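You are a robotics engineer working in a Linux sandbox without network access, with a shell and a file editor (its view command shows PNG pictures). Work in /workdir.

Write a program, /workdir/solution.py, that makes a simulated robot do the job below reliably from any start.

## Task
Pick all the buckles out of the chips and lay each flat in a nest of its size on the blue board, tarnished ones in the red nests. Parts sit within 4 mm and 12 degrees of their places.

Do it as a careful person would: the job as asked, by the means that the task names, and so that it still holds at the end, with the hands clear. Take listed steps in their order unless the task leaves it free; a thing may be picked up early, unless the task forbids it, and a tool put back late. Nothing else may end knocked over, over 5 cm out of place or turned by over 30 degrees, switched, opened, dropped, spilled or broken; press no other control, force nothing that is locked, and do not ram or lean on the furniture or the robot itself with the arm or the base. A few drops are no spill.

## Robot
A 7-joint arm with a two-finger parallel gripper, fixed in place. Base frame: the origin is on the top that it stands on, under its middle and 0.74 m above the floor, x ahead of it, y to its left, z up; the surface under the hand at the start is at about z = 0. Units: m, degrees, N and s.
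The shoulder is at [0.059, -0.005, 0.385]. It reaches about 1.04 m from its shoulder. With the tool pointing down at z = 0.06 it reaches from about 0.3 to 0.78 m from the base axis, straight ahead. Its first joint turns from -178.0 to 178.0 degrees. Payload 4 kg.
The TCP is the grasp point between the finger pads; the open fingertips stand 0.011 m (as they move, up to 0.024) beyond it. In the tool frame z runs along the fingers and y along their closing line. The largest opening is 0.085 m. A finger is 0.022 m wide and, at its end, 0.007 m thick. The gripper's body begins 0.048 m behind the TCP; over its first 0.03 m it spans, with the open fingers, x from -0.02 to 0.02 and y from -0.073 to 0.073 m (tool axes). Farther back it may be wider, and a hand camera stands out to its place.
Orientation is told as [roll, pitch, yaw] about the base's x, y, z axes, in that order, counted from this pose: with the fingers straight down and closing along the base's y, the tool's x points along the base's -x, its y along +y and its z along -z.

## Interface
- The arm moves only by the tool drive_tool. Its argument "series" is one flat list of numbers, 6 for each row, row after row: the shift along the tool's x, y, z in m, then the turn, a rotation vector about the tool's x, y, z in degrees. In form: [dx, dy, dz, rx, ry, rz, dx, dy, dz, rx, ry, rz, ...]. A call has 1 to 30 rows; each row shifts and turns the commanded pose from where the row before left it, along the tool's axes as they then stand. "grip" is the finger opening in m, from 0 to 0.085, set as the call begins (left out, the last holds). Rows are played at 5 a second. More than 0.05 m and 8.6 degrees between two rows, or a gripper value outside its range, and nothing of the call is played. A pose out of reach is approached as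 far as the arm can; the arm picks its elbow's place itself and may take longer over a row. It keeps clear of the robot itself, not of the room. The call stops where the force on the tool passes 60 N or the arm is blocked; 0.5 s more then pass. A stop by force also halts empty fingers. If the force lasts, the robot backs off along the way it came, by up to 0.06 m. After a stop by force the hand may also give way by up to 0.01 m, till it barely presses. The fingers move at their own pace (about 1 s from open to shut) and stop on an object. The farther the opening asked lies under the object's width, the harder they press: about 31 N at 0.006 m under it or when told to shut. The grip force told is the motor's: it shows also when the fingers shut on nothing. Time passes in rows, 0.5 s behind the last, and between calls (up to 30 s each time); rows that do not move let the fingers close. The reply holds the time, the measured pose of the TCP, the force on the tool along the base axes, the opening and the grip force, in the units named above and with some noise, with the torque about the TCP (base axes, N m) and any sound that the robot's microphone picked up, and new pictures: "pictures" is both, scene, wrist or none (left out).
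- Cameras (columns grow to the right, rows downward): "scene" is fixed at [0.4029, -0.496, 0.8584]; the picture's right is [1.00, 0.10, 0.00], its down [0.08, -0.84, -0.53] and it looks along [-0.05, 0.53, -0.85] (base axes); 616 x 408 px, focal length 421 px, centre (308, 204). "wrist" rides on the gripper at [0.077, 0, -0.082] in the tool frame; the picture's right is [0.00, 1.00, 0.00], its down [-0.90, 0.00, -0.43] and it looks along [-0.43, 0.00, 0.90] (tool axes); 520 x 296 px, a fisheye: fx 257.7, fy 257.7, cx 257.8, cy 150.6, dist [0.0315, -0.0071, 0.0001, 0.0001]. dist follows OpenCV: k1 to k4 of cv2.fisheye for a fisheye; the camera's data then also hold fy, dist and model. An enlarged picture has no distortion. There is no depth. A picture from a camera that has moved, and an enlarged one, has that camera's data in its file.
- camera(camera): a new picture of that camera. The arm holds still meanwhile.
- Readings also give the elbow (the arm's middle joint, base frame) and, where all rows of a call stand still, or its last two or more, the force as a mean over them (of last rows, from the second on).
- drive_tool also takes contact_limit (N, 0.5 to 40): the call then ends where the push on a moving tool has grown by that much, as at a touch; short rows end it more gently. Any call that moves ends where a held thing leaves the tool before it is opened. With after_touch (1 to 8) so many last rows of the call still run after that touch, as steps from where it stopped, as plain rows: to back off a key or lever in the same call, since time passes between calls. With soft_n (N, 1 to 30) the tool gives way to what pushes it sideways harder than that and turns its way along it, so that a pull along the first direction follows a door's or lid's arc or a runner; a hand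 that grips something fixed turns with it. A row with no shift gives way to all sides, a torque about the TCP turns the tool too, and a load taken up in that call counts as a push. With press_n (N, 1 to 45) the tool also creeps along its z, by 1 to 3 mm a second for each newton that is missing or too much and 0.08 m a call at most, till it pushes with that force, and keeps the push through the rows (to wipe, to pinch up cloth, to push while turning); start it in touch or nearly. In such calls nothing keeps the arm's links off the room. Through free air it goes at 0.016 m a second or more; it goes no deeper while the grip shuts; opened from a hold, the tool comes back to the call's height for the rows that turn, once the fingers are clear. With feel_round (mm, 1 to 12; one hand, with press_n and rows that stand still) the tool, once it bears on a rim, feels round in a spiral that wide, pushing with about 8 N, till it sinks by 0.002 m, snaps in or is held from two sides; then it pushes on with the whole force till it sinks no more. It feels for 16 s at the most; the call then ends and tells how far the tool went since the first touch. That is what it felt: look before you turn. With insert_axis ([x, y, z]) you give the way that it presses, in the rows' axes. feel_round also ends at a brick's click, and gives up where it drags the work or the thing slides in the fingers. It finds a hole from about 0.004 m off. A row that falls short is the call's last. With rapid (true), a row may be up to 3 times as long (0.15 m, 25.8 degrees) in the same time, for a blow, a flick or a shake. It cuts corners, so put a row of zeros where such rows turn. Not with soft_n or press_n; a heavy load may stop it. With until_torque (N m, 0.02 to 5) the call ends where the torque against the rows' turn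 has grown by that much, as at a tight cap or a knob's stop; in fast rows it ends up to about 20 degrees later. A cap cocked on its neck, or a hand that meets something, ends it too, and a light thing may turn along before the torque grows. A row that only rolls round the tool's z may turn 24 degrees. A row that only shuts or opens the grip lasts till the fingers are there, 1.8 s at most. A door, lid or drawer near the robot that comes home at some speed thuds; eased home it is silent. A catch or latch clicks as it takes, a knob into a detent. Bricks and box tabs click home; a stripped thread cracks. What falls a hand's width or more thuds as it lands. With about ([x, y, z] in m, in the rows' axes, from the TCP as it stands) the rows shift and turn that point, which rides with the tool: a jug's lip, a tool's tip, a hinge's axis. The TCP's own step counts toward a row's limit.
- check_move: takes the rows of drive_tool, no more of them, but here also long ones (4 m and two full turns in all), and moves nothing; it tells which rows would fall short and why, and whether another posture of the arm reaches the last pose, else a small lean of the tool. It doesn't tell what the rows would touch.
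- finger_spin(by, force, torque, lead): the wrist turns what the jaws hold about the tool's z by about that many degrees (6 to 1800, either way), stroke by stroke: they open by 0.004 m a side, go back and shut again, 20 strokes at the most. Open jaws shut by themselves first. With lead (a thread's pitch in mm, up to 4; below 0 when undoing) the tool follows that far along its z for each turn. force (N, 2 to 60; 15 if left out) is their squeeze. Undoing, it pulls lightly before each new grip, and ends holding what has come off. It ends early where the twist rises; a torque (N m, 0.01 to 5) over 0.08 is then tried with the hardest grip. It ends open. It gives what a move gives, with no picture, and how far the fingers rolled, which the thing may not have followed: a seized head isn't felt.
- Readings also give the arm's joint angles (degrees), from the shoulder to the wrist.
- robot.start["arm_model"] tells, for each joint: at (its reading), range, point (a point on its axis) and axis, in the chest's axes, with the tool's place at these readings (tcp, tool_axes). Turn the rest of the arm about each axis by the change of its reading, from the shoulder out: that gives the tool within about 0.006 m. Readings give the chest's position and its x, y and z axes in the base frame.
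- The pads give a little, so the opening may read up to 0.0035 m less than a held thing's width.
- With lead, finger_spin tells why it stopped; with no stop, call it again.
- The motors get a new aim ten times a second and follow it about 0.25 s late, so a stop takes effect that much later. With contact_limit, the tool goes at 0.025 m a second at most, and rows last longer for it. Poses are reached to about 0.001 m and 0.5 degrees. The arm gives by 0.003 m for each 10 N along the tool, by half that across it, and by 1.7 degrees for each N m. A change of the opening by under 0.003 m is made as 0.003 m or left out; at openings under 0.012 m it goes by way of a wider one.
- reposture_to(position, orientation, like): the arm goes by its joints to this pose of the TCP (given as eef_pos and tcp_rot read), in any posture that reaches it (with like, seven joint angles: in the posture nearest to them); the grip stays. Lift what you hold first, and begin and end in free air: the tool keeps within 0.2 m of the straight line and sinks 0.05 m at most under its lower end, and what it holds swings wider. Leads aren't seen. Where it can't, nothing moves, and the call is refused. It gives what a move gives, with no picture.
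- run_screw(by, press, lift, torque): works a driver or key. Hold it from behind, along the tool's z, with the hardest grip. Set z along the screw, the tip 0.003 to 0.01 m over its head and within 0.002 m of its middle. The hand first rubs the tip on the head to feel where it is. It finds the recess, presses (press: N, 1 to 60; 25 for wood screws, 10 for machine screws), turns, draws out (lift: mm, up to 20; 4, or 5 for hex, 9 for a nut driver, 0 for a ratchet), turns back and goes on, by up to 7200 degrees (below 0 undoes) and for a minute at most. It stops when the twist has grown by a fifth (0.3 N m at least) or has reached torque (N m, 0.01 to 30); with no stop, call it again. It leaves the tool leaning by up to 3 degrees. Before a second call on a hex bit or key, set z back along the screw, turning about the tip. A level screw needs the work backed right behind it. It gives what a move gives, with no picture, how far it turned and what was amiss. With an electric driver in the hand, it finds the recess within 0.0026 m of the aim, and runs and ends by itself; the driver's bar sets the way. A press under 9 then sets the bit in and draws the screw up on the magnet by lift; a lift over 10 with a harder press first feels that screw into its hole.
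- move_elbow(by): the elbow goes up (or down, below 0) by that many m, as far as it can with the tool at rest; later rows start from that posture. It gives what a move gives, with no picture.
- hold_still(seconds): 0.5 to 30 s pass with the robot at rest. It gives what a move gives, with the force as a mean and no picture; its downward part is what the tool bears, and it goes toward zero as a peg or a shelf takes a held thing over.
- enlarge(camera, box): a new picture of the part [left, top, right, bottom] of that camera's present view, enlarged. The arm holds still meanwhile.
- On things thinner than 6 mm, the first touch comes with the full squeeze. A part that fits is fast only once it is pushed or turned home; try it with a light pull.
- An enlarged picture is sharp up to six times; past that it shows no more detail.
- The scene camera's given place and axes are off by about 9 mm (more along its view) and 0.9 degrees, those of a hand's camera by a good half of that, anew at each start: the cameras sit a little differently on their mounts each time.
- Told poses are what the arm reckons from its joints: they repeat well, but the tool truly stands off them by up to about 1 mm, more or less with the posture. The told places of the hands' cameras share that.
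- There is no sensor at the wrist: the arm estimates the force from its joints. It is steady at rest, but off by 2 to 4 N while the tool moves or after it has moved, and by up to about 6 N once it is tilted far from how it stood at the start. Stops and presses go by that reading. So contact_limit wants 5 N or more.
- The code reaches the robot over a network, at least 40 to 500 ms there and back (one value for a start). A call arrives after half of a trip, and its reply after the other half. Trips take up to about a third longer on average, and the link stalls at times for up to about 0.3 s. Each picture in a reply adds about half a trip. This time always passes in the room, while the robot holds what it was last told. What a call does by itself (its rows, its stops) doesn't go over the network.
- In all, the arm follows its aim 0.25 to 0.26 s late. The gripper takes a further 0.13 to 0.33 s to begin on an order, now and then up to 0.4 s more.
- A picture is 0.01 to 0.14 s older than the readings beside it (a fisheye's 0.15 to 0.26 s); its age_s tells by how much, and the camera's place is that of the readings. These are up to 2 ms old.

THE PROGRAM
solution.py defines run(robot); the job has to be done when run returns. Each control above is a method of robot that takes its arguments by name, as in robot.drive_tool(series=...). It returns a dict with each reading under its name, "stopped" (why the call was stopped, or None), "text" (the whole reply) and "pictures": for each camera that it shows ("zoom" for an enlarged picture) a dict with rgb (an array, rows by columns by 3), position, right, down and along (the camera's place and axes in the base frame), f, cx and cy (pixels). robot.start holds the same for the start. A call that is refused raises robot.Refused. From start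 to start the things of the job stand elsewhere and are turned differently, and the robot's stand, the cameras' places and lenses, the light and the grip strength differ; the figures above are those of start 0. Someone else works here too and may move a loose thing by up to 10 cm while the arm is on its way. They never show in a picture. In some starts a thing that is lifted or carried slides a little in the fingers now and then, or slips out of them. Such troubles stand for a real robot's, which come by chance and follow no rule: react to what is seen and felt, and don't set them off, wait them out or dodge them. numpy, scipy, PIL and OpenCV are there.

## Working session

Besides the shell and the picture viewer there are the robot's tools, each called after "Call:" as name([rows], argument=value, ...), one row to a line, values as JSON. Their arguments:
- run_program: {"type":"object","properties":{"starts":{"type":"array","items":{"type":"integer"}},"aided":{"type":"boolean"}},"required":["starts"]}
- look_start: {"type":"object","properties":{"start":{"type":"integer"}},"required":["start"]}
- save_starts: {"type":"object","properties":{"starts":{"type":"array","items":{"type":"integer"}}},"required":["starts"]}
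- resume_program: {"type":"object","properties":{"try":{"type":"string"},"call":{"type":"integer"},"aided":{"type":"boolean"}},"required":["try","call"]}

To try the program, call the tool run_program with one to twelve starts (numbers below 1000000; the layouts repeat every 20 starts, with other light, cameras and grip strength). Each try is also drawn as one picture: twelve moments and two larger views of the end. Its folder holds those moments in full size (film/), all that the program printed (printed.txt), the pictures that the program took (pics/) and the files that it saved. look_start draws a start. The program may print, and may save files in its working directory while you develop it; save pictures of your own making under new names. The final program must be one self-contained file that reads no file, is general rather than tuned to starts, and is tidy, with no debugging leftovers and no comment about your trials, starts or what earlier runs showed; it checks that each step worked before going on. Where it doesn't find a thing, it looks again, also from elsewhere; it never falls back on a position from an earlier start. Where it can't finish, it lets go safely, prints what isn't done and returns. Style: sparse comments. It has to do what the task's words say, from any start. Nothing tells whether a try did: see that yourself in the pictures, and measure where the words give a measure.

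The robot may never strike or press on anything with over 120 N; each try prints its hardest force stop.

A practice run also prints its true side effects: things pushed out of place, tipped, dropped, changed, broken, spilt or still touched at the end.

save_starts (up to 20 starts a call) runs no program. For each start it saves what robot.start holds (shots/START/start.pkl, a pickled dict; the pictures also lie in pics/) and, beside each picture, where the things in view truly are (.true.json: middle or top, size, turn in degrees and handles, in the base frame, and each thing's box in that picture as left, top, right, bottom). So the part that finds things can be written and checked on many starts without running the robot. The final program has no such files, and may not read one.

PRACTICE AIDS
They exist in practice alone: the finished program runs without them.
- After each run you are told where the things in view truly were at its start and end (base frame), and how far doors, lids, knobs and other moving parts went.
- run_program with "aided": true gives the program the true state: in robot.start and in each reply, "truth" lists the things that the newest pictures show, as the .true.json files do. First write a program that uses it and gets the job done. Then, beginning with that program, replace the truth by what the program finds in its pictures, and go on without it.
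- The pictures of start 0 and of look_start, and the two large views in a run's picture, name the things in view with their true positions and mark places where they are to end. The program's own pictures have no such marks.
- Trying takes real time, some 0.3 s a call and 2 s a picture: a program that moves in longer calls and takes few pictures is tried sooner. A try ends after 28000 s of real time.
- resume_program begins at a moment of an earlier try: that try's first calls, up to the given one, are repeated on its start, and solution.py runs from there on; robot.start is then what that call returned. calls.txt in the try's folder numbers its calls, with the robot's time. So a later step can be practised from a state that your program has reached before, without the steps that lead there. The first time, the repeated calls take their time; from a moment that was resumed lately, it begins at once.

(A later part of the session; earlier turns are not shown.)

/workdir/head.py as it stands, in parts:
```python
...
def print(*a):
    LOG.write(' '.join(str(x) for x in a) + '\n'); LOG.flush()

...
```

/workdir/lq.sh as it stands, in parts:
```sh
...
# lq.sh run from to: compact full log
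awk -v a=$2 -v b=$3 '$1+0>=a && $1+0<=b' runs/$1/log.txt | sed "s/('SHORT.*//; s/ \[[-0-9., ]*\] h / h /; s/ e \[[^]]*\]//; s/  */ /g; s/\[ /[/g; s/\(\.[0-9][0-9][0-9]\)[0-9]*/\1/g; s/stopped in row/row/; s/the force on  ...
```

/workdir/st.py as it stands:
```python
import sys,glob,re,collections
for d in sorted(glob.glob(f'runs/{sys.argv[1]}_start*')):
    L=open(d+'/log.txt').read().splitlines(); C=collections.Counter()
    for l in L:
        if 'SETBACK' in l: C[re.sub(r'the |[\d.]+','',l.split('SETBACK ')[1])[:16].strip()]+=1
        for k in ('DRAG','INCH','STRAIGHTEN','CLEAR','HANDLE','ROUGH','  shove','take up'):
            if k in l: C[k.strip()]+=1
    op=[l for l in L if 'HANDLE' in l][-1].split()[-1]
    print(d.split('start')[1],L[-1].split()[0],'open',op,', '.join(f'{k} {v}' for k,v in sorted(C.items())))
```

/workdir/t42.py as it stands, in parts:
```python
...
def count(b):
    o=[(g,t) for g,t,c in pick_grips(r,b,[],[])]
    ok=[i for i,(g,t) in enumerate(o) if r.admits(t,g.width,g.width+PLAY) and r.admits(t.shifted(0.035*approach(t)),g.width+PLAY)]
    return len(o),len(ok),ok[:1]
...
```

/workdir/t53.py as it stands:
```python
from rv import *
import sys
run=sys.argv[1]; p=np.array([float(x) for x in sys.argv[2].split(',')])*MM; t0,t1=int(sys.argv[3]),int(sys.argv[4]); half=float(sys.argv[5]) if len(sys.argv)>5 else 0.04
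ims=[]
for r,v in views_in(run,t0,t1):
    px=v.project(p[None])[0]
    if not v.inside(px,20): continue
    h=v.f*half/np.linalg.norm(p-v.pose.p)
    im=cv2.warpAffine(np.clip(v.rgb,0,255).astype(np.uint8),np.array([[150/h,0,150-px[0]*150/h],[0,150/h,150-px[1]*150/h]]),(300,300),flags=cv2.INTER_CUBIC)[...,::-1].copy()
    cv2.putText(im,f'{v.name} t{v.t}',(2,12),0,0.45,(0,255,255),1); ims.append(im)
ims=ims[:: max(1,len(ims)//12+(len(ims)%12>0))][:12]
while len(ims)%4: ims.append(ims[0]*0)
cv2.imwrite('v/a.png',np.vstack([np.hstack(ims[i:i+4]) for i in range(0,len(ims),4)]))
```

Call:
run_program(starts=[260,269,266,286,267,271,272,273,274,275,278,279], aided=true)

```text
start 260: the program ran to its end; ended at 3180 s after 2269 calls; force stops 0; side effects: something was spilt; picture: runs/025_start260/film.png
truly, at the start (base frame, m): small buckle middle [0.479, 0.031, 0.017], turned -170.0 degrees; small buckle middle [0.417, 0.096, 0.017], turned -101.0 degrees; tarnished buckle middle [0.534, -0.007, 0.013], turned -21.0 degrees; tarnished buckle middle [0.347, -0.006, 0.012], turned -168.0 degrees; small buckle middle [0.593, -0.076, 0.017], turned -91.0 degrees; small buckle middle [0.464, -0.12, 0.013], turned 125.0 degrees; small buckle middle [0.492, -0.062, 0.017], turned 69.0 degrees; small buckle middle [0.384, 0.044, 0.016], turned 47.0 degrees; medium buckle middle [0.339, -0.098, 0.022], turned 137.0 degrees; medium buckle middle [0.465, -0.212, 0.022], turned -99.0 degrees; medium buckle middle [0.432, -0.012, 0.022], turned -68.0 degrees; medium buckle middle [0.284, -0.039, 0.022], turned -159.0 degrees; large buckle middle [0.506, -0.175, 0.023], turned 33.0 degrees; large buckle middle [0.393, -0.056, 0.023], turned 34.0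 degrees; large buckle middle [0.559, -0.132, 0.023], turned 49.0 degrees; large buckle middle [0.41, -0.16, 0.023], turned 33.0 degrees
truly, at the end (base frame, m): small buckle middle [0.174, 0.143, 0.02], turned -45.0 degrees; tarnished buckle middle [0.35, -0.298, 0.004], turned 8.0 degrees; tarnished buckle middle [0.188, 0.056, 0.02], turned -45.0 degrees; small buckle middle [0.224, 0.093, 0.02], turned -45.0 degrees; small buckle middle [0.121, 0.194, 0.02], turned -45.0 degrees; medium buckle middle [0.112, 0.286, 0.021], turned -44.0 degrees; medium buckle middle [0.164, 0.236, 0.021], turned -45.0 degrees; medium buckle middle [0.215, 0.184, 0.021], turned -45.0 degrees; medium buckle middle [0.265, 0.133, 0.021], turned -44.0 degrees; large buckle middle [0.314, 0.183, 0.021], turned -45.0 degrees; large buckle middle [0.264, 0.234, 0.021], turned -45.0 degrees; large buckle middle [0.213, 0.285, 0.021], turned -45.0 degrees; large buckle middle [0.162, 0.337, 0.021], turned -45.0 degrees
TIME LIMIT

start 269: the program ran to its end; ended at 3715 s after 2342 calls; force stops 0; side effects: none; picture: runs/025_start269/film.png
truly, at the start (base frame, m): small buckle middle [0.477, 0.04, 0.017], turned -172.0 degrees; small buckle middle [0.415, 0.091, 0.017], turned -99.0 degrees; tarnished buckle middle [0.538, -0.009, 0.015], turned -20.0 degrees; tarnished buckle middle [0.336, 0.009, 0.017], turned -163.0 degrees; small buckle middle [0.593, -0.076, 0.017], turned -91.0 degrees; small buckle middle [0.445, -0.11, 0.017], turned 112.0 degrees; small buckle middle [0.507, -0.067, 0.016], turned 70.0 degrees; small buckle middle [0.37, 0.064, 0.016], turned 44.0 degrees; medium buckle middle [0.339, -0.098, 0.022], turned 137.0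 degrees; medium buckle middle [0.468, -0.209, 0.022], turned -101.0 degrees; medium buckle middle [0.432, -0.012, 0.022], turned -68.0 degrees; medium buckle middle [0.284, -0.039, 0.022], turned -159.0 degrees; large buckle middle [0.51, -0.173, 0.023], turned 31.0 degrees; large buckle middle [0.393, -0.056, 0.023], turned 34.0 degrees; large buckle middle [0.559, -0.132, 0.023], turned 49.0 degrees; large buckle middle [0.41, -0.16, 0.023], turned 33.0 degrees
truly, at the end (base frame, m): small buckle middle [0.224, 0.092, 0.02], turned -45.0 degrees; tarnished buckle middle [0.537, -0.008, 0.018], turned 146.0 degrees; tarnished buckle middle [0.188, 0.056, 0.02], turned -45.0 degrees; small buckle middle [0.071, 0.245, 0.02], turned -45.0 degrees; small buckle middle [0.174, 0.144, 0.02], turned -45.0 degrees; small buckle middle [0.085, 0.157, 0.02], turned -45.0 degrees; small buckle middle [0.122, 0.194, 0.02], turned -45.0 degrees; medium buckle middle [0.215, 0.185, 0.021], turned -45.0 degrees; medium buckle middle [0.163, 0.235, 0.021], turned -45.0 degrees; medium buckle middle [0.112, 0.286, 0.021], turned -44.0 degrees; medium buckle middle [0.265, 0.134, 0.021], turned -45.0 degrees; large buckle middle [0.315, 0.184, 0.021], turned -45.0 degrees; large buckle middle [0.264, 0.234, 0.021], turned -45.0 degrees; large buckle middle [0.161, 0.336, 0.021], turned -44.0 degrees; leaflet middle [0.49, 0.264, 0.133], turned -45.0 degrees
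TIME LIMIT

start 266: the program ran to its end; ended at 2543 s after 1485 calls; force stops 0; side effects: spilled 4 ml or g; pick small4 is still touched; something was spilt; picture: runs/025_start266/film.png
truly, at the start (base frame, m): small buckle middle [0.409, 0.362, 0.017], turned -125.0 degrees; small buckle middle [0.327, 0.363, 0.017], turned -56.0 degrees; tarnished buckle middle [0.472, 0.36, 0.006], turned 17.0 degrees; tarnished buckle middle [0.321, 0.24, 0.016], turned -121.0 degrees; small buckle middle [0.587, 0.366, 0.013], turned -50.0 degrees; small buckle middle [0.482, 0.239, 0.015], turned 148.0 degrees; small buckle middle [0.506, 0.301, 0.016], turned 101.0 degrees; small buckle middle [0.334, 0.304, 0.017], turned 88.0 degrees; medium buckle middle [0.409, 0.17, 0.022], turned -178.0 degrees; medium buckle middle [0.579, 0.183, 0.022], turned -56.0 degrees; medium buckle middle [0.414, 0.297, 0.022], turned -23.0 degrees; medium buckle middle [0.328, 0.173, 0.022], turned -114.0 degrees; large buckle middle [0.583, 0.239, 0.023], turned 76.0 degrees; large buckle middle [0.418, 0.239, 0.023], turned 79.0 degrees; large buckle middle [0.589, 0.302, 0.023], turned 94.0 degrees; large buckle middle [0.503, 0.177, 0.023], turned 77.0 degrees
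truly, at the end (base frame, m): tarnished buckle middle [0.473, 0.361, 0.006], turned 17.0 degrees; tarnished buckle middle [0.193, 0.172, 0.02], turned 0.0 degrees; small buckle middle [0.595, 0.359, 0.031], turned -55.0 degrees; small buckle middle [0.469, 0.233, 0.009], turned 128.0 degrees; small buckle middle [0.121, 0.224, 0.02], turned 0.0 degrees; small buckle middle [0.194, 0.225, 0.02], turned 0.0 degrees; medium buckle middle [-0.023, 0.282, 0.021], turned 0.0 degrees; medium buckle middle [0.193, 0.282, 0.021], turned 0.0 degrees; medium buckle middle [0.049, 0.282, 0.021], turned 0.0 degrees; medium buckle middle [0.121, 0.282, 0.021], turned 0.0 degrees; large buckle middle [0.049, 0.352, 0.021], turned 0.0 degrees; large buckle middle [0.193, 0.352, 0.021], turned 0.0 degrees; large buckle middle [0.121, 0.352, 0.021], turned 0.0 degrees; large buckle middle [-0.023, 0.352, 0.021], turned 0.0 degrees; leaflet middle [0.254, 0.522, 0.133], turned 2.0 degrees
TIME LIMIT

start 286: the program ran to its end; ended at 2641 s after 1838 calls; force stops 0; side effects: spilled 3 ml or g; something was spilt; picture: runs/025_start286/film.png
truly, at the start (base frame, m): small buckle middle [0.409, 0.362, 0.017], turned -125.0 degrees; small buckle middle [0.327, 0.363, 0.017], turned -56.0 degrees; tarnished buckle middle [0.472, 0.36, 0.006], turned 17.0 degrees; tarnished buckle middle [0.321, 0.24, 0.016], turned -121.0 degrees; small buckle middle [0.587, 0.366, 0.013], turned -50.0 degrees; small buckle middle [0.482, 0.239, 0.015], turned 148.0 degrees; small buckle middle [0.506, 0.301, 0.016], turned 101.0 degrees; small buckle middle [0.334, 0.304, 0.017], turned 88.0 degrees; medium buckle middle [0.409, 0.17, 0.022], turned -178.0 degrees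; medium buckle middle [0.579, 0.183, 0.022], turned -56.0 degrees; medium buckle middle [0.414, 0.297, 0.022], turned -23.0 degrees; medium buckle middle [0.328, 0.173, 0.022], turned -114.0 degrees; large buckle middle [0.583, 0.239, 0.023], turned 76.0 degrees; large buckle middle [0.418, 0.239, 0.023], turned 79.0 degrees; large buckle middle [0.589, 0.302, 0.023], turned 94.0 degrees; large buckle middle [0.503, 0.177, 0.023], turned 77.0 degrees
truly, at the end (base frame, m): small buckle middle [0.546, 0.005, 0.002], turned 45.0 degrees; tarnished buckle middle [0.473, 0.36, 0.006], turned 17.0 degrees; small buckle middle [0.192, 0.224, 0.02], turned 0.0 degrees; medium buckle middle [0.121, 0.282, 0.021], turned 0.0 degrees; medium buckle middle [0.05, 0.282, 0.021], turned 0.0 degrees; medium buckle middle [0.192, 0.282, 0.021], turned 0.0 degrees; large buckle middle [0.121, 0.351, 0.021], turned 0.0 degrees; large buckle middle [0.192, 0.352, 0.021], turned 0.0 degrees; large buckle middle [-0.023, 0.352, 0.021], turned 0.0 degrees; large buckle middle [0.049, 0.352, 0.021], turned 0.0 degrees
TIME LIMIT

start 267: the program ran to its end; ended at 2760 s after 1821 calls; force stops 0; side effects: none; picture: runs/025_start267/film.png
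truly, at the start (base frame, m): small buckle middle [0.474, 0.109, 0.017], turned -170.0 degrees; small buckle middle [0.417, 0.167, 0.017], turned -101.0 degrees; tarnished buckle middle [0.538, 0.047, 0.017], turned -25.0 degrees; tarnished buckle middle [0.333, 0.07, 0.017], turned 174.0 degrees; small buckle middle [0.602, -0.016, 0.012], turned -102.0 degrees; small buckle middle [0.445, -0.039, 0.017], turned 112.0 degrees; small buckle middle [0.502, 0.001, 0.016], turned 64.0 degrees; small buckle middle [0.357, 0.122, 0.011], turned 46.0 degrees; medium buckle middle [0.339, -0.027, 0.022], turned 137.0 degrees; medium buckle middle [0.468, -0.138, 0.022], turned -101.0 degrees; medium buckle middle [0.432, 0.059, 0.022], turned -68.0 degrees; medium buckle middle [0.284, 0.032, 0.022], turned -159.0 degrees; large buckle middle [0.51, -0.102, 0.023], turned 31.0 degrees; large buckle middle [0.393, 0.015, 0.023], turned 34.0 degrees; large buckle middle [0.559, -0.061, 0.023], turned 49.0 degrees; large buckle middle [0.41, -0.089, 0.023], turned 33.0 degrees
truly, at the end (base frame, m): small buckle middle [0.123, 0.265, 0.02], turned -45.0 degrees; small buckle middle [0.072, 0.316, 0.02], turned -45.0 degrees; tarnished buckle middle [0.136, 0.178, 0.02], turned -45.0 degrees; tarnished buckle middle [0.188, 0.126, 0.02], turned -45.0 degrees; small buckle middle [0.224, 0.163, 0.02], turned -45.0 degrees; small buckle middle [0.035, 0.279, 0.02], turned -45.0 degrees; small buckle middle [0.085, 0.228, 0.02], turned -44.0 degrees; small buckle middle [0.173, 0.215, 0.02], turned -45.0 degrees; medium buckle middle [0.264, 0.204, 0.021], turned -45.0 degrees; medium buckle middle [0.112, 0.357, 0.021], turned -45.0 degrees; medium buckle middle [0.163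, 0.307, 0.021], turned -46.0 degrees; medium buckle middle [0.215, 0.255, 0.021], turned -45.0 degrees; large buckle middle [0.263, 0.305, 0.021], turned -45.0 degrees; large buckle middle [0.314, 0.254, 0.021], turned -45.0 degrees; large buckle middle [0.162, 0.406, 0.021], turned -45.0 degrees; large buckle middle [0.213, 0.355, 0.021], turned -45.0 degrees

start 271: the program ran to its end; ended at 2500 s after 1507 calls; force stops 0; side effects: none; picture: runs/025_start271/film.png
truly, at the start (base frame, m): small buckle middle [0.545, 0.038, 0.017], turned -170.0 degrees; small buckle middle [0.487, 0.095, 0.017], turned -97.0 degrees; tarnished buckle middle [0.613, -0.024, 0.017], turned -16.0 degrees; tarnished buckle middle [0.403, 0.0, 0.017], turned -161.0 degrees; small buckle middle [0.657, -0.072, 0.017], turned -92.0 degrees; small buckle middle [0.537, -0.119, 0.013], turned 118.0 degrees; small buckle middle [0.576, -0.073, 0.016], turned 77.0 degrees; small buckle middle [0.45, 0.039, 0.016], turned 29.0 degrees; medium buckle middle [0.409, -0.098, 0.022], turned 137.0 degrees; medium buckle middle [0.536, -0.215, 0.022], turned -102.0 degrees; medium buckle middle [0.503, -0.012, 0.022], turned -68.0 degrees; medium buckle middle [0.355, -0.039, 0.022], turned -159.0 degrees; large buckle middle [0.578, -0.179, 0.023], turned 30.0 degrees; large buckle middle [0.464, -0.056, 0.023], turned 34.0 degrees; large buckle middle [0.63, -0.132, 0.023], turned 49.0 degrees; large buckle middle [0.48, -0.16, 0.023], turned 32.0 degrees
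truly, at the end (base frame, m): small buckle middle [0.142, 0.245, 0.02], turned -45.0 degrees; small buckle middle [0.156, 0.158, 0.02], turned -45.0 degrees; tarnished buckle middle [0.208, 0.107, 0.02], turned -45.0 degrees; tarnished buckle middle [0.258, 0.056, 0.02], turned -45.0 degrees; small buckle middle [0.193, 0.194, 0.02], turned -45.0 degrees; small buckle middle [0.295, 0.093, 0.02], turned -45.0 degrees; small buckle middle [0.243, 0.144, 0.02], turned -45.0 degrees; small buckle middle [0.106, 0.208, 0.02], turned -45.0 degrees; medium buckle middle [0.285, 0.185, 0.021], turned -44.0 degrees; medium buckle middle [0.183, 0.286, 0.021], turned -45.0 degrees; medium buckle middle [0.234, 0.236, 0.021], turned -45.0 degrees; medium buckle middle [0.336, 0.133, 0.021], turned -45.0 degrees; large buckle middle [0.233, 0.335, 0.021], turned -45.0 degrees; large buckle middle [0.385, 0.182, 0.021], turned -45.0 degrees; large buckle middle [0.283, 0.284, 0.021], turned -45.0 degrees; large buckle middle [0.334, 0.234, 0.021], turned -45.0 degrees

start 272: the program ran to its end; ended at 2308 s after 1444 calls; force stops 0; side effects: none; picture: runs/025_start272/film.png
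truly, at the start (base frame, m): small buckle middle [0.545, 0.038, 0.017], turned -170.0 degrees; small buckle middle [0.488, 0.096, 0.017], turned -101.0 degrees; tarnished buckle middle [0.624, -0.028, 0.013], turned -38.0 degrees; tarnished buckle middle [0.407, -0.004, 0.017], turned -159.0 degrees; small buckle middle [0.662, -0.058, 0.012], turned -103.0 degrees; small buckle middle [0.515, -0.105, 0.017], turned 96.0 degrees; small buckle middle [0.569, -0.069, 0.017], turned 81.0 degrees; small buckle middle [0.463, 0.038, 0.013], turned 43.0 degrees; medium buckle middle [0.409, -0.098, 0.022], turned 137.0 degrees; medium buckle middle [0.539, -0.209, 0.022], turned -101.0 degrees; medium buckle middle [0.503, -0.012, 0.022], turned -68.0 degrees; medium buckle middle [0.357, -0.042, 0.022], turned -163.0 degrees; large buckle middle [0.581, -0.173, 0.023], turned 31.0 degrees; large buckle middle [0.464, -0.056, 0.023], turned 34.0 degrees; large buckle middle [0.63, -0.132, 0.023], turned 49.0 degrees; large buckle middle [0.48, -0.16, 0.023], turned 33.0 degrees
truly, at the end (base frame, m): small buckle middle [0.295, 0.092, 0.02], turned -45.0 degrees; small buckle middle [0.142, 0.246, 0.02], turned -45.0 degrees; tarnished buckle middle [0.258, 0.056, 0.02], turned -45.0 degrees; tarnished buckle middle [0.208, 0.107, 0.02], turned -45.0 degrees; small buckle middle [0.193, 0.195, 0.02], turned -45.0 degrees; small buckle middle [0.244, 0.144, 0.02], turned -45.0 degrees; small buckle middle [0.156, 0.159, 0.02], turned -45.0 degrees; medium buckle middle [0.285, 0.184, 0.021], turned -44.0 degrees; medium buckle middle [0.182, 0.287, 0.021], turned -45.0 degrees; medium buckle middle [0.234, 0.235, 0.021], turned -45.0 degrees; medium buckle middle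 [0.336, 0.134, 0.021], turned -45.0 degrees; large buckle middle [0.385, 0.183, 0.021], turned -45.0 degrees; large buckle middle [0.334, 0.234, 0.021], turned -45.0 degrees; large buckle middle [0.233, 0.335, 0.021], turned -45.0 degrees; large buckle middle [0.283, 0.285, 0.021], turned -45.0 degrees; leaflet middle [0.561, 0.264, 0.133], turned -45.0 degrees

start 273: the program ran to its end; ended at 3238 s after 2096 calls; force stops 0; side effects: none; picture: runs/025_start273/film.png
truly, at the start (base frame, m): small buckle middle [0.445, 0.141, 0.017], turned -169.0 degrees; small buckle middle [0.387, 0.197, 0.017], turned -100.0 degrees; tarnished buckle middle [0.504, 0.083, 0.017], turned -20.0 degrees; tarnished buckle middle [0.304, 0.119, 0.015], turned -140.0 degrees; small buckle middle [0.558, 0.03, 0.017], turned -91.0 degrees; small buckle middle [0.399, 0.015, 0.011], turned 124.0 degrees; small buckle middle [0.468, 0.039, 0.016], turned 62.0 degrees; small buckle middle [0.325, 0.174, 0.015], turned 43.0 degrees; medium buckle middle [0.303, 0.008, 0.022], turned 137.0 degrees; medium buckle middle [0.433, -0.103, 0.022], turned -101.0 degrees; medium buckle middle [0.397, 0.094, 0.022], turned -68.0 degrees; medium buckle middle [0.249, 0.067, 0.022], turned -159.0 degrees; large buckle middle [0.475, -0.067, 0.023], turned 31.0 degrees; large buckle middle [0.358, 0.05, 0.023], turned 34.0 degrees; large buckle middle [0.524, -0.026, 0.023], turned 49.0 degrees; large buckle middle [0.374, -0.054, 0.023], turned 32.0 degrees
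truly, at the end (base frame, m): small buckle middle [0.05, 0.263, 0.02], turned -45.0 degrees; small buckle middle [0.087, 0.301, 0.02], turned -45.0 degrees; tarnished buckle middle [0.102, 0.213, 0.02], turned -45.0 degrees; tarnished buckle middle [0.152, 0.161, 0.02], turned -45.0 degrees; small buckle middle [0.0, 0.315, 0.02], turned -45.0 degrees; small buckle middle [0.189, 0.199, 0.02], turned -45.0 degrees; small buckle middle [0.037, 0.351, 0.02], turned -45.0 degrees; small buckle middle [0.138, 0.249, 0.02], turned -45.0 degrees; medium buckle middle [0.179, 0.29, 0.021], turned -44.0 degrees; medium buckle middle [0.23, 0.24, 0.021], turned -45.0 degrees; medium buckle middle [0.128, 0.341, 0.021], turned -45.0 degrees; medium buckle middle [0.077, 0.392, 0.021], turned -45.0 degrees; large buckle middle [0.279, 0.289, 0.021], turned -45.0 degrees; large buckle middle [0.228, 0.34, 0.021], turned -45.0 degrees; large buckle middle [0.126, 0.442, 0.021], turned -46.0 degrees; large buckle middle [0.178, 0.391, 0.021], turned -45.0 degrees
TIME LIMIT

start 274: the program ran to its end; ended at 1805 s after 1224 calls; force stops 0; side effects: none; picture: runs/025_start274/film.png
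truly, at the start (base frame, m): small buckle middle [0.476, 0.108, 0.017], turned -174.0 degrees; small buckle middle [0.417, 0.167, 0.017], turned -101.0 degrees; tarnished buckle middle [0.532, 0.048, 0.017], turned -21.0 degrees; tarnished buckle middle [0.352, 0.072, 0.011], turned -175.0 degrees; small buckle middle [0.584, 0.008, 0.015], turned -84.0 degrees; small buckle middle [0.441, -0.022, 0.012], turned 121.0 degrees; small buckle middle [0.492, 0.009, 0.017], turned 69.0 degrees; small buckle middle [0.386, 0.125, 0.016], turned 47.0 degrees; medium buckle middle [0.339, -0.027, 0.022], turned 137.0 degrees; medium buckle middle [0.468, -0.138, 0.022], turned -101.0 degrees; medium buckle middle [0.432, 0.059, 0.022], turned -68.0 degrees; medium buckle middle [0.284, 0.032, 0.022], turned -159.0 degrees; large buckle middle [0.51, -0.102, 0.023], turned 31.0 degrees; large buckle middle [0.393, 0.015, 0.023], turned 34.0 degrees; large buckle middle [0.559, -0.061, 0.023], turned 49.0 degrees; large buckle middle [0.41, -0.089, 0.023], turned 32.0 degrees
truly, at the end (base frame, m): small buckle middle [0.122, 0.265, 0.02], turned -45.0 degrees; small buckle middle [0.173, 0.214, 0.02], turned -45.0 degrees; tarnished buckle middle [0.188, 0.126, 0.02], turned -45.0 degrees; tarnished buckle middle [0.136, 0.177, 0.02], turned -44.0 degrees; small buckle middle [0.224, 0.163, 0.02], turned -45.0 degrees; small buckle middle [0.086, 0.228, 0.02], turned -44.0 degrees; small buckle middle [0.071, 0.316, 0.02], turned -45.0 degrees; medium buckle middle [0.265, 0.205, 0.021], turned -44.0 degrees; medium buckle middle [0.112, 0.358, 0.021], turned -45.0 degrees; medium buckle middle [0.163, 0.306, 0.021], turned -45.0 degrees; medium buckle middle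 [0.215, 0.256, 0.021], turned -45.0 degrees; large buckle middle [0.263, 0.304, 0.021], turned -45.0 degrees; large buckle middle [0.213, 0.356, 0.021], turned -45.0 degrees; large buckle middle [0.162, 0.406, 0.021], turned -45.0 degrees; large buckle middle [0.315, 0.254, 0.021], turned -45.0 degrees; leaflet middle [0.478, 0.339, 0.133], turned -44.0 degrees

start 275: the program ran to its end; ended at 2315 s after 1535 calls; force stops 0; side effects: none; picture: runs/025_start275/film.png
truly, at the start (base frame, m): small buckle middle [0.412, -0.209, 0.017], turned 145.0 degrees; small buckle middle [0.413, -0.127, 0.017], turned -146.0 degrees; tarnished buckle middle [0.41, -0.298, 0.017], turned -68.0 degrees; tarnished buckle middle [0.294, -0.131, 0.017], turned 169.0 degrees; small buckle middle [0.416, -0.373, 0.017], turned -136.0 degrees; small buckle middle [0.287, -0.292, 0.017], turned 67.0 degrees; small buckle middle [0.343, -0.312, 0.012], turned 31.0 degrees; small buckle middle [0.361, -0.128, 0.017], turned 0.0 degrees; medium buckle middle [0.22, -0.209, 0.022], turned 92.0 degrees; medium buckle middle [0.233, -0.379, 0.022], turned -146.0 degrees; medium buckle middle [0.347, -0.214, 0.022], turned -113.0 degrees; medium buckle middle [0.223, -0.128, 0.022], turned 156.0 degrees; large buckle middle [0.289, -0.383, 0.023], turned -14.0 degrees; large buckle middle [0.289, -0.218, 0.023], turned -11.0 degrees; large buckle middle [0.352, -0.389, 0.023], turned 4.0 degrees; large buckle middle [0.227, -0.303, 0.023], turned -13.0 degrees
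truly, at the end (base frame, m): small buckle middle [0.274, 0.079, 0.02], turned -90.0 degrees; small buckle middle [0.223, 0.151, 0.02], turned -90.0 degrees; tarnished buckle middle [0.222, 0.007, 0.02], turned -90.0 degrees; tarnished buckle middle [0.222, 0.079, 0.02], turned -90.0 degrees; small buckle middle [0.274, 0.223, 0.02], turned -90.0 degrees; small buckle middle [0.222, 0.223, 0.02], turned -90.0 degrees; small buckle middle [0.275, 0.007, 0.02], turned -89.0 degrees; small buckle middle [0.273, 0.151, 0.02], turned -90.0 degrees; medium buckle middle [0.331, 0.079, 0.021], turned -90.0 degrees; medium buckle middle [0.332, 0.224, 0.021], turned -90.0 degrees; medium buckle middle [0.332, 0.151, 0.021], turned -90.0 degrees; medium buckle middle [0.333, 0.008, 0.021], turned -90.0 degrees; large buckle middle [0.402, 0.151, 0.021], turned -90.0 degrees; large buckle middle [0.402, 0.007, 0.021], turned -90.0 degrees; large buckle middle [0.403, 0.223, 0.021], turned -90.0 degrees; large buckle middle [0.402, 0.079, 0.021], turned -90.0 degrees

start 278: the program ran to its end; ended at 3600 s after 2645 calls; force stops 0; side effects: none; picture: runs/025_start278/film.png
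truly, at the start (base frame, m): small buckle middle [0.552, 0.039, 0.017], turned -165.0 degrees; small buckle middle [0.493, 0.089, 0.017], turned -108.0 degrees; tarnished buckle middle [0.606, -0.027, 0.017], turned -23.0 degrees; tarnished buckle middle [0.417, -0.009, 0.013], turned 180.0 degrees; small buckle middle [0.664, -0.076, 0.017], turned -91.0 degrees; small buckle middle [0.518, -0.105, 0.017], turned 96.0 degrees; small buckle middle [0.562, -0.062, 0.017], turned 69.0 degrees; small buckle middle [0.448, 0.055, 0.017], turned 61.0 degrees; medium buckle middle [0.409, -0.098, 0.022], turned 137.0 degrees; medium buckle middle [0.541, -0.211, 0.022], turned -99.0 degrees; medium buckle middle [0.503, -0.012, 0.022], turned -68.0 degrees; medium buckle middle [0.354, -0.037, 0.022], turned -153.0 degrees; large buckle middle [0.582, -0.174, 0.023], turned 33.0 degrees; large buckle middle [0.464, -0.056, 0.023], turned 34.0 degrees; large buckle middle [0.63, -0.132, 0.023], turned 49.0 degrees; large buckle middle [0.48, -0.16, 0.023], turned 33.0 degrees
truly, at the end (base frame, m): small buckle middle [0.389, -0.09, 0.006], turned -98.0 degrees; small buckle middle [0.193, 0.194, 0.02], turned -45.0 degrees; tarnished buckle middle [0.207, 0.107, 0.02], turned -45.0 degrees; tarnished buckle middle [0.258, 0.056, 0.02], turned -45.0 degrees; small buckle middle [0.244, 0.143, 0.02], turned -45.0 degrees; small buckle middle [0.157, 0.158, 0.02], turned -46.0 degrees; small buckle middle [0.142, 0.245, 0.02], turned -45.0 degrees; small buckle middle [0.295, 0.093, 0.02], turned -45.0 degrees; medium buckle middle [0.234, 0.236, 0.021], turned -45.0 degrees; medium buckle middle [0.285, 0.185, 0.021], turned -45.0 degrees; medium buckle middle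 [0.183, 0.287, 0.021], turned -45.0 degrees; medium buckle middle [0.335, 0.134, 0.021], turned -45.0 degrees; large buckle middle [0.335, 0.234, 0.021], turned -45.0 degrees; large buckle middle [0.385, 0.183, 0.021], turned -45.0 degrees; large buckle middle [0.233, 0.336, 0.021], turned -45.0 degrees; large buckle middle [0.284, 0.285, 0.021], turned -45.0 degrees
TIME LIMIT

start 279: the program ran to its end; ended at 1857 s after 1387 calls; force stops 0; side effects: none; picture: runs/025_start279/film.png
truly, at the start (base frame, m): small buckle middle [0.545, 0.038, 0.017], turned -170.0 degrees; small buckle middle [0.488, 0.096, 0.017], turned -101.0 degrees; tarnished buckle middle [0.61, -0.022, 0.017], turned -9.0 degrees; tarnished buckle middle [0.407, 0.004, 0.017], turned -154.0 degrees; small buckle middle [0.664, -0.076, 0.017], turned -91.0 degrees; small buckle middle [0.527, -0.121, 0.013], turned 113.0 degrees; small buckle middle [0.562, -0.062, 0.017], turned 69.0 degrees; small buckle middle [0.437, 0.061, 0.016], turned 43.0 degrees; medium buckle middle [0.409, -0.101, 0.022], turned 135.0 degrees; medium buckle middle [0.535, -0.215, 0.022], turned -102.0 degrees; medium buckle middle [0.503, -0.012, 0.022], turned -68.0 degrees; medium buckle middle [0.355, -0.039, 0.022], turned -159.0 degrees; large buckle middle [0.578, -0.18, 0.023], turned 30.0 degrees; large buckle middle [0.464, -0.056, 0.023], turned 34.0 degrees; large buckle middle [0.63, -0.132, 0.023], turned 49.0 degrees; large buckle middle [0.48, -0.16, 0.023], turned 32.0 degrees
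truly, at the end (base frame, m): small buckle middle [0.156, 0.158, 0.02], turned -45.0 degrees; small buckle middle [0.142, 0.245, 0.02], turned -45.0 degrees; tarnished buckle middle [0.207, 0.107, 0.02], turned -46.0 degrees; tarnished buckle middle [0.257, 0.056, 0.02], turned -45.0 degrees; small buckle middle [0.244, 0.144, 0.02], turned -45.0 degrees; small buckle middle [0.105, 0.208, 0.02], turned -46.0 degrees; small buckle middle [0.193, 0.194, 0.02], turned -45.0 degrees; small buckle middle [0.295, 0.094, 0.02], turned -45.0 degrees; medium buckle middle [0.284, 0.185, 0.021], turned -45.0 degrees; medium buckle middle [0.183, 0.287, 0.021], turned -45.0 degrees; medium buckle middle [0.234, 0.235, 0.021], turned -46.0 degrees; medium buckle middle [0.336, 0.134, 0.021], turned -45.0 degrees; large buckle middle [0.232, 0.335, 0.021], turned -45.0 degrees; large buckle middle [0.385, 0.184, 0.021], turned -45.0 degrees; large buckle middle [0.283, 0.285, 0.021], turned -45.0 degrees; large buckle middle [0.335, 0.234, 0.021], turned -45.0 degrees
```

```bash
cd /workdir; cp -r src src_025; python3 st.py 025; grep -H LEAFLET runs/025_*/log.txt | sed 's/runs.025_start//; s/.log.txt//' | cut -c1-80 | tr '\n' ';'
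```

```text
260 4201 open 1 CLEAR 12, DRAG 4, HANDLE 79, INCH 3, ROUGH 4, STRAIGHTEN 10, arm fell short 3, buckle has to be 4, dropped on purpo 3, fingers missed 3, shove 7, stopped in row : 3, take up 8
266 4200 open 4 CLEAR 3, HANDLE 58, ROUGH 7, STRAIGHTEN 4, arm fell short 1, fingers missed 11, stopped in row : 6
267 3769 open 1 CLEAR 27, HANDLE 55, ROUGH 4, STRAIGHTEN 1, buckle has moved 1, fingers missed 4, take up 13
269 4215 open 1 CLEAR 10, DRAG 4, HANDLE 75, INCH 4, ROUGH 1, STRAIGHTEN 10, buckle has to be 4, dropped on purpo 3, fingers missed 1, shove 8, stopped in row : 2, take up 1
271 3440 open 1 HANDLE 49, STRAIGHTEN 3, fingers missed 2, stopped in row : 5
272 3439 open 1 CLEAR 1, DRAG 2, HANDLE 56, ROUGH 8, STRAIGHTEN 2, buckle has to be 2, fingers missed 9, stopped in row : 3
273 4233 open 1 DRAG 1, HANDLE 76, INCH 1, ROUGH 8, STRAIGHTEN 4, buckle has slipp 1, fingers missed 10, stopped in row : 9
274 2442 open 1 CLEAR 3, HANDLE 42, STRAIGHTEN 3, fingers missed 1
275 3270 open 1 CLEAR 2, DRAG 2, HANDLE 54, ROUGH 3, buckle has to be 1, fingers missed 8, stopped in row : 4, take up 1
278 4200 open 1 CLEAR 4, DRAG 14, HANDLE 114, ROUGH 33, STRAIGHTEN 3, buckle has moved 2, buckle has slipp 1, buckle has to be 12, fingers missed 45, stopped in row : 8
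279 2373 open 1 CLEAR 1, HANDLE 51, ROUGH 1, STRAIGHTEN 2, fingers missed 3, stopped in row : 4
286 4201 open 2 DRAG 7, HANDLE 75, ROUGH 11, STRAIGHTEN 5, arm fell short 1, buckle has moved 2, buckle has to be 5, fingers missed 12, shove 3, stopped in row : 8
```

```bash
cd /workdir && cat > hs.py <<'E'
import sys,re
# one line for each step
run=sys.argv[1]; t0,t1=int(sys.argv[2]),int(sys.argv[3])
out=[]; cur=None
for l in open(f'runs/{run}/log.txt'):
    m=re.match(r'\s*(\d+) (.*)',l)
    if not m or not t0<=int(m[1])<=t1: continue
    t,x=m[1],re.sub(r'\s+',' ',m[2]).strip()
    n=lambda s:' '.join('%d'%round(float(v)) for v in re.findall(r'-?\d+\.?\d*',s))
    if x.startswith('HANDLE'): cur=[t,x.split('<')[1][:4],'']; out.append(cur)
    elif x.startswith('CLEAR'): cur=[t,'CLEAR',x.split('stray')[1].replace('. ',' ').replace('.]',']').strip('> ')]; out.append(cur)
    elif x.startswith('survey'): out.append([t,x]); cur=None
    elif cur is None: continue
    elif x.startswith('seen'):
        a=re.findall(r'-?\d+\.?\d*',x.split('|')[0]); cur[2]='[%s] t%d s%s c%s'%(n(' '.join(a[:3])),float(a[4]),a[5][1:],a[6][1:])+(' T[%s]'%n(x.split('|')[1]) if '|' in x else ' T-')
    elif x.startswith('grip <'):
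        a=re.findall(r'-?\d+\.?\d*',x); cur.append(('R' if 'ROUGH' in x else 'G')+'(%s,%s,b%s)'%(a[0],a[1],a[4]))
    elif x.startswith('closed'): a=re.findall(r'-?\d+\.?\d*',x); cur.append('%s/%s h%s %sN'%(round(float(a[0])),round(float(a[1])),a[2],round(float(a[3]))))
    elif x.startswith('ease'): cur.append('c' if 'True' in x else 'e'); 
    elif x.startswith('DRAG'): cur.append(x.split()[1][:4]+' '+n(x.split(']')[1]))
    elif x.startswith('SETBACK'): cur.append('LOST' if 'held thing' in x or 'slipped' in x else '' if 'missed' in x or 'shifted' in x else x[8:30])
    elif x.startswith('take up'): cur.append('up w'+' '.join(x.split('width')[1].split()[:2]))
    elif x.startswith('STRAYS'): cur.append('S%d'%x.count('<stray'))
    elif x.split()[0] in('shed','set','place','shove','STRAIGHTEN','INCH','DROP','examined'): cur.append({'examined':'ok' if 'True' in x else 'unclean','STRAIGHTEN':'str'}.get(x.split()[0],x.split()[0]))
for o in out: print(re.sub(r'(?<=\b[ce]) (?=[ce]\b)','',' '.join(o)))
E
python3 hs.py 025_start278 1250 4200 | cut -c1-130 | head -90
```

```text
1326 smal [467 -346 2] t0 s.89 c.00 T[467 -346 2 0 0] ok G(90,35,b2.5) 28/28 h0.4 37N LOST
1393 smal [311 -201 2] t0 s.89 c.00 T[310 -201 2 -88 180] ok G(90,62,b2.3) 28/28 h0.9 38N set
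1428 smal [439 -363 2] t0 s.91 c.00 T[438 -363 2 -1 0] ok G(90,35,b2.5) 28/28 h0.3 37N place
1490 smal [142 245 20] t0 s.95 c.00 T[142 245 20 -45 0]
1494 smal [493 89 16] t11 s.83 c.00 T[493 89 17 -109 13] G(90,-6,b3.8) 28/28 h0.4 17N shed set
1563 smal [290 -225 2] t0 s.90 c.00 T[290 -225 2 164 0] ok G(90,35,b2.5) 28/28 h0.8 37N place
1604 smal [193 194 20] t1 s.95 c.00 T[193 194 20 -45 0]
1608 smal [664 -76 17] t1 s.81 c.00 T[664 -76 17 -91 0] G(90,14,b3.7) 28/28 h0.4 18N shed set
1664 smal [290 -225 2] t0 s.84 c.00 T[290 -225 2 -75 0] ok G(90,35,b2.5) 28/28 h0.1 37N place LOST
1702 smal [244 143 20] t1 s.90 c.00 T[244 143 20 -45 0]
1713 smal [556 39 16] t22 s.75 c.00 T[555 38 16 -160 21] G(180,-20,b3.9) 33/33 h1.0 18N shed set
1763 smal [417 -296 2] t0 s.90 c.00 T[417 -296 2 120 0] ok G(90,35,b2.5) 28/28 h0.1 37N LOST
1804 smal [455 59 14] t28 s.64 c.06 T[455 59 14 58 27] G(270,43,b3.7) 28/28 h0.1 18N shed set
1861 smal [340 -275 2] t0 s.88 c.00 T[339 -275 2 -45 0] ok G(90,35,b2.5) 28/28 h0.7 38N place
1911 smal [294 93 20] t0 s.95 c.00 T[295 93 20 -45 0]
1915 smal [386 -95 12] t29 s.32 c.04 T[387 -95 15 -101 147] R(300,0,b2.2) 39/32 h15.2 0N 
1942 smal [519 -107 18] t0 s.77 c.00 T[519 -107 17 90 3] G(90,-1,b3.5) 28/28 h-1.2 18N LOST
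1984 smal [511 -98 12] t32 s.69 c.03 T[511 -98 13 40 33] R(60,0,b3.4) 27/33 h3.2 3N 
2023 tarn [606 -27 18] t0 s.70 c.00 T[606 -27 17 -23 0] G(90,0,b3.5) 28/28 h-0.6 19N shed set
2086 tarn [340 -275 2] t0 s.67 c.00 T[340 -275 2 -45 0] ok G(90,35,b2.5) 28/28 h0.3 37N place
2144 tarn [207 107 20] t0 s.83 c.00 T[207 107 20 -45 0]
2149 tarn [417 -9 12] t33 s.52 c.19 T[417 -8 13 180 33] R(330,0,b4.4) 43/37 h6.0 1N 
2183 smal [514 -101 13] t34 s.69 c.06 T[514 -100 13 22 35] G(0,35,b1.7) 33/33 h0.3 14N shed set
2244 smal [340 -276 2] t0 s.89 c.00 T[340 -276 2 -30 0] ok G(90,50,b2.5) 28/28 h-0.0 37N place
2303 smal [157 158 20] t0 s.94 c.00 T[157 158 20 -46 0]
2307 smal [387 -95 12] t32 s.32 c.03 T[387 -95 15 -101 147] R(135,0,b1.8) 40/33 h14.9 0N 
2345 tarn [419 -9 12] t32 s.58 c.13 T[418 -9 13 -179 32] G(180,13,b1.1) 33/33 h0.4 12N shed set
2404 tarn [290 -227 2] t0 s.61 c.00 T[290 -226 2 -75 0] ok G(90,35,b2.5) 28/28 h0.0 36N place
2452 tarn [258 57 20] t0 s.89 c.00 T[258 56 20 -45 0]
2456 smal [388 -95 14] t34 s.47 c.04 T[387 -95 15 -101 147] R(330,0,b1.6) 38/32 h15.0 0N 
2479 smal [388 -95 14] t34 s.47 c.03 T[387 -95 15 -101 147] R(150,0,b2.0) 38/32 h15.5 0N 
2510 smal [388 -96 13] t27 s.64 c.00 T[387 -95 15 -101 147] drag 52 30 0 
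2539 smal [420 -58 13] t51 s0.06 c.44 T-
2557 smal [388 -92 13] t28 s.42 c.09 T[388 -91 14 -102 150] R(165,0,b4.4) 40/34 h14.9 1N 
2583 smal [389 -92 13] t27 s.59 c.05 T[388 -91 14 -102 150] R(165,0,b4.7) 41/35 h12.6 0N 
2604 smal [389 -91 14] t28 s.74 c.02 T[388 -91 14 -102 150] G(90,3,b2.2) 34/28 h7.7 0N 
2628 smal [388 -93 10] t25 s.62 c.02 T[388 -91 14 -102 150] G(180,25,b3.2) 40/33 h12.5 0N 
2644 smal [389 -92 12] t13 s.66 c.03 T[388 -91 14 -102 150] drag 20 35 0 
2663 smal [388 -90 12] t27 s.48 c.06 T[387 -90 13 -96 151] G(0,-26,b1.3) 40/33 h6.1 0N 
2693 smal [388 -90 11] t26 s.43 c.08 T[387 -90 13 -96 151] R(330,0,b2.0) 42/36 h14.8 0N 
2717 smal [387 -91 12] t26 s.49 c.05 T[387 -90 13 -96 151] str R(330,0,b3.0) 43/37 h13.4 0N 
2749 smal [388 -90 13] t25 s.52 c.07 T[387 -90 13 -96 151] G(90,3,b2.3) 26/28 h1.4 4N 
2786 smal [386 -92 13] t27 s.47 c.02 T[385 -92 14 -100 153] drag 42 42 0 
2825 smal [385 -87 11] t23 s.45 c.07 T[385 -87 12 -102 155] R(345,0,b4.5) 42/35 h14.7 0N 
2859 smal [385 -89 6] t11 s.58 c.04 T[385 -89 8 -100 170] drag 42 42 0 
2888 smal [385 -89 6] t4 s.46 c.05 T[385 -89 6 -100 180] R(330,0,b2.0) 43/38 h15.4 0N 
2912 smal [386 -89 5] t7 s.65 c.00 T[385 -89 6 -100 180] drag 58 -16 0 
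2936 smal [389 -90 4] t7 s.63 c.03 T[389 -90 6 -98 180] drag 0 60 0 
2965 smal [408 -20 3] t13 s0.14 c.49 T-
2984 smal [389 -90 5] t8 s.67 c.03 T[389 -90 6 -98 180] drag 58 16 0 
3002 smal [389 -90 4] t8 s.69 c.03 T[389 -90 6 -98 180] G(90,8,b2.6) 34/28 h15.5 0N 
3022 smal [389 -90 6] t4 s.41 c.05 T[389 -90 6 -98 180] R(150,0,b1.6) 44/38 h14.7 0N 
3051 smal [389 -90 5] t4 s.34 c.03 T[389 -90 6 -98 180] R(315,0,b1.8) 44/38 h14.8 0N 
3084 smal [389 -90 6] t4 s.51 c.05 T[389 -90 6 -98 180] drag 30 52 0 stopped in row 7: the 
3110 smal [389 -90 5] t5 s.69 c.03 T[389 -90 6 -98 180] G(90,6,b2.4) 34/28 h15.5 0N 
3142 smal [388 -90 5] t3 s.61 c.03 T[389 -90 6 -98 180] G(90,4,b2.3) 34/28 h15.9 0N 
3160 smal [389 -90 5] t4 s.60 c.03 T[389 -90 6 -98 180] G(90,4,b2.3) the buckle has moved
3172 smal [389 -90 6] t2 s.36 c.05 T[389 -90 6 -98 180] R(165,0,b2.2) 43/36 h14.5 0N 
3204 smal [389 -90 6] t5 s.40 c.02 T[389 -90 6 -98 180] drag 42 42 0 
3231 smal [389 -89 6] t4 s.45 c.04 T[389 -90 6 -98 180] R(165,0,b3.1) 42/36 h14.8 0N 
3262 smal [389 -90 5] t3 s.70 c.00 T[389 -90 6 -98 180] R(345,0,b1.9) 43/36 h13.9 0N 
3283 smal [388 -90 4] t3 s.51 c.06 T[389 -90 6 -98 180] G(0,3,b1.6) 39/33 h15.2 0N 
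3305 smal [389 -90 5] t1 s.46 c.06 T[389 -90 6 -98 180] R(0,0,b1.6) 39/33 h15.2 0N 
3327 smal [389 -90 5] t9 s.37 c.08 T[389 -90 6 -98 180] drag 58 16 0 
3350 smal [389 -90 5] t3 s.37 c.04 T[389 -90 6 -98 180] R(330,0,b1.7) 44/38 h14.5 0N  S1 S1
3466 CLEAR [-110 375 4] 40x11 chip False
3478 CLEAR [126 607 4] 12x3 chip True
3519 survey 2
3519 smal [389 -90 5] t3 s.48 c.02 T[389 -90 6 -98 180] str G(90,4,b2.3) 34/28 h15.6 1N 
3551 smal [512 -237 15] t50 s0.09 c.07 T-
3562 smal [389 -90 6] t1 s.62 c.03 T[389 -90 6 -98 180] R(165,0,b2.1) 42/36 h14.1 0N 
3581 smal [389 -90 6] t6 s.38 c.01 T[389 -90 6 -98 180] R(135,0,b2.5) 44/38 h14.9 1N 
3605 smal [389 -90 5] t3 s.42 c.04 T[389 -90 6 -98 180] R(330,0,b1.9) 45/38 h13.9 0N 
3631 smal [388 -90 6] t4 s.49 c.06 T[389 -90 6 -98 180] drag 20 35 0 stopped in row 7: the 
3649 smal [389 -90 5] t5 s.68 c.03 T[389 -90 6 -98 180] G(90,5,b2.4) 34/28 h15.5 0N 
3666 smal [389 -90 5] t7 s.44 c.02 T[389 -90 6 -98 180] G(90,7,b2.3) 34/28 h15.5 0N 
3686 smal [389 -90 5] t5 s.45 c.02 T[389 -90 6 -98 180] str G(90,6,b2.4) 34/28 h15.6 0N 
3712 smal [389 -90 5] t4 s.43 c.05 T[389 -90 6 -98 180] R(135,0,b1.7) 44/38 h15.5 0N 
3732 smal [389 -90 6] t4 s.37 c.04 T[389 -90 6 -98 180] drag 58 16 0 
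3752 smal [389 -90 6] t5 s.51 c.04 T[389 -90 6 -98 180] R(330,0,b1.6) 45/38 h14.0 0N 
3788 smal [389 -90 5] t6 s.66 c.03 T[389 -90 6 -98 180] G(90,6,b2.4) the buckle has moved
3797 smal [389 -90 5] t5 s.50 c.02 T[389 -90 6 -98 180] G(90,5,b2.3) 34/28 h15.3 0N 
3815 smal [389 -90 5] t5 s.55 c.02 T[389 -90 6 -98 180] R(315,0,b1.6) 43/38 h15.4 0N 
3836 smal [389 -90 7] t4 s.50 c.05 T[389 -90 6 -98 180] drag 16 58 0 
3863 smal [388 -90 6] t3 s.48 c.05 T[389 -90 6 -98 180] R(150,0,b1.7) 44/38 h14.9 0N  S2
3955 CLEAR [-109 379 4] 40x15 chip False
3963 CLEAR [-96 415 4] 16x10 chip True
4042 survey 2
4042 smal [389 -90 5] t2 s.21 c.10 T[389 -90 6 -98 180] R(330,0,b1.7) 44/38 h14.6 0N 
4065 smal [370 28 11] t35 s0.07 c.55 T-
```

```bash
cd /workdir && python3 t53.py 025_start278 389,-90,6 2880 3300 0.05; grep -h 'tray aligned' runs/025_start278/log.txt; awk '$1+0>=3002 && $1+0<=3022' runs/025_start278/log.txt | sed "s/('SHORT.*//; s/ q \[[^]]*\]//; s/  */ /g; s/\[ /[/g" | cut -c1-150 | tail -14
```

```text
  66 tray aligned [ 0.5126 -0.0594  0.    ] -45.5
3006 option 73.2 risk 5.35 of 6
3010 at [0.4317 -0.0834 0.0744] [5.4, 0.1, 99.4] h 110 F [0.7, 0.6, -2.0] w 0.058 0.1 e [-0. 0.2 0.3] 
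3012 at [0.4026 -0.0916 0.0623] [0.3, 0.0, 172.5] h 187 F [0.7, 0.5, -0.6] w 0.058 0.1 e [0.2 -0.3 -0. ] 
3012 grip <grip h 90 lean 8 along -10.3 sink 0.5 bite 2.6 span 7.3> for None
3014 again <small [387.2 -89.9 4.2] yaw 81.8 tilt 4.8 s 0.27 c 0.10 b -0.01>
3015 at [0.4027 -0.0914 0.0621] [0.3, 0.0, 172.4] h 187 F [0.7, 0.1, -0.5] w 0.034 0.1 e [0. 0. 0.] 
3017 at [0.4005 -0.0916 0.0477] [-0.2, -0.1, 171.9] h 187 F [0.1, -1.2, -0.4] w 0.034 0.1 e [-0.2 0.1 0.4] 
3018 at [0.4005 -0.0919 0.0472] [0.3, 0.0, 171.9] h 187 F [-0.1, 0.2, -0.2] w 0.034 0.0 e [-0.2 -0.2 -0.1] 
3019 at [0.4011 -0.0924 0.0428] [0.4, 0.0, 171.9] h 187 F [1.4, -0.6, 0.6] w 0.034 0.0 e [0.6 -0.5 -1.9] stopped in row 5: the force on the tool chang
3019 closed 34.0 of 28.0 high 15.5 0.0
3020 at [0.401 -0.0925 0.0429] [0.3, 0.0, 172.0] h 187 F [2.0, -0.5, 0.7] w 0.034 0.1 e [0. 0. 0.] 
3020 SETBACK the fingers missed
3022 at [0.4004 -0.0913 0.0624] [0.4, 0.0, 172.4] h 187 F [0.4, 0.0, -0.8] w 0.034 0.0 e [-0.3 0.4 0.1] 
3022 HANDLE <small [388.9 -89.5 4.4] yaw 82.1 tilt 8.0 s 0.69 c 0.03 b -0.02> open 1
```

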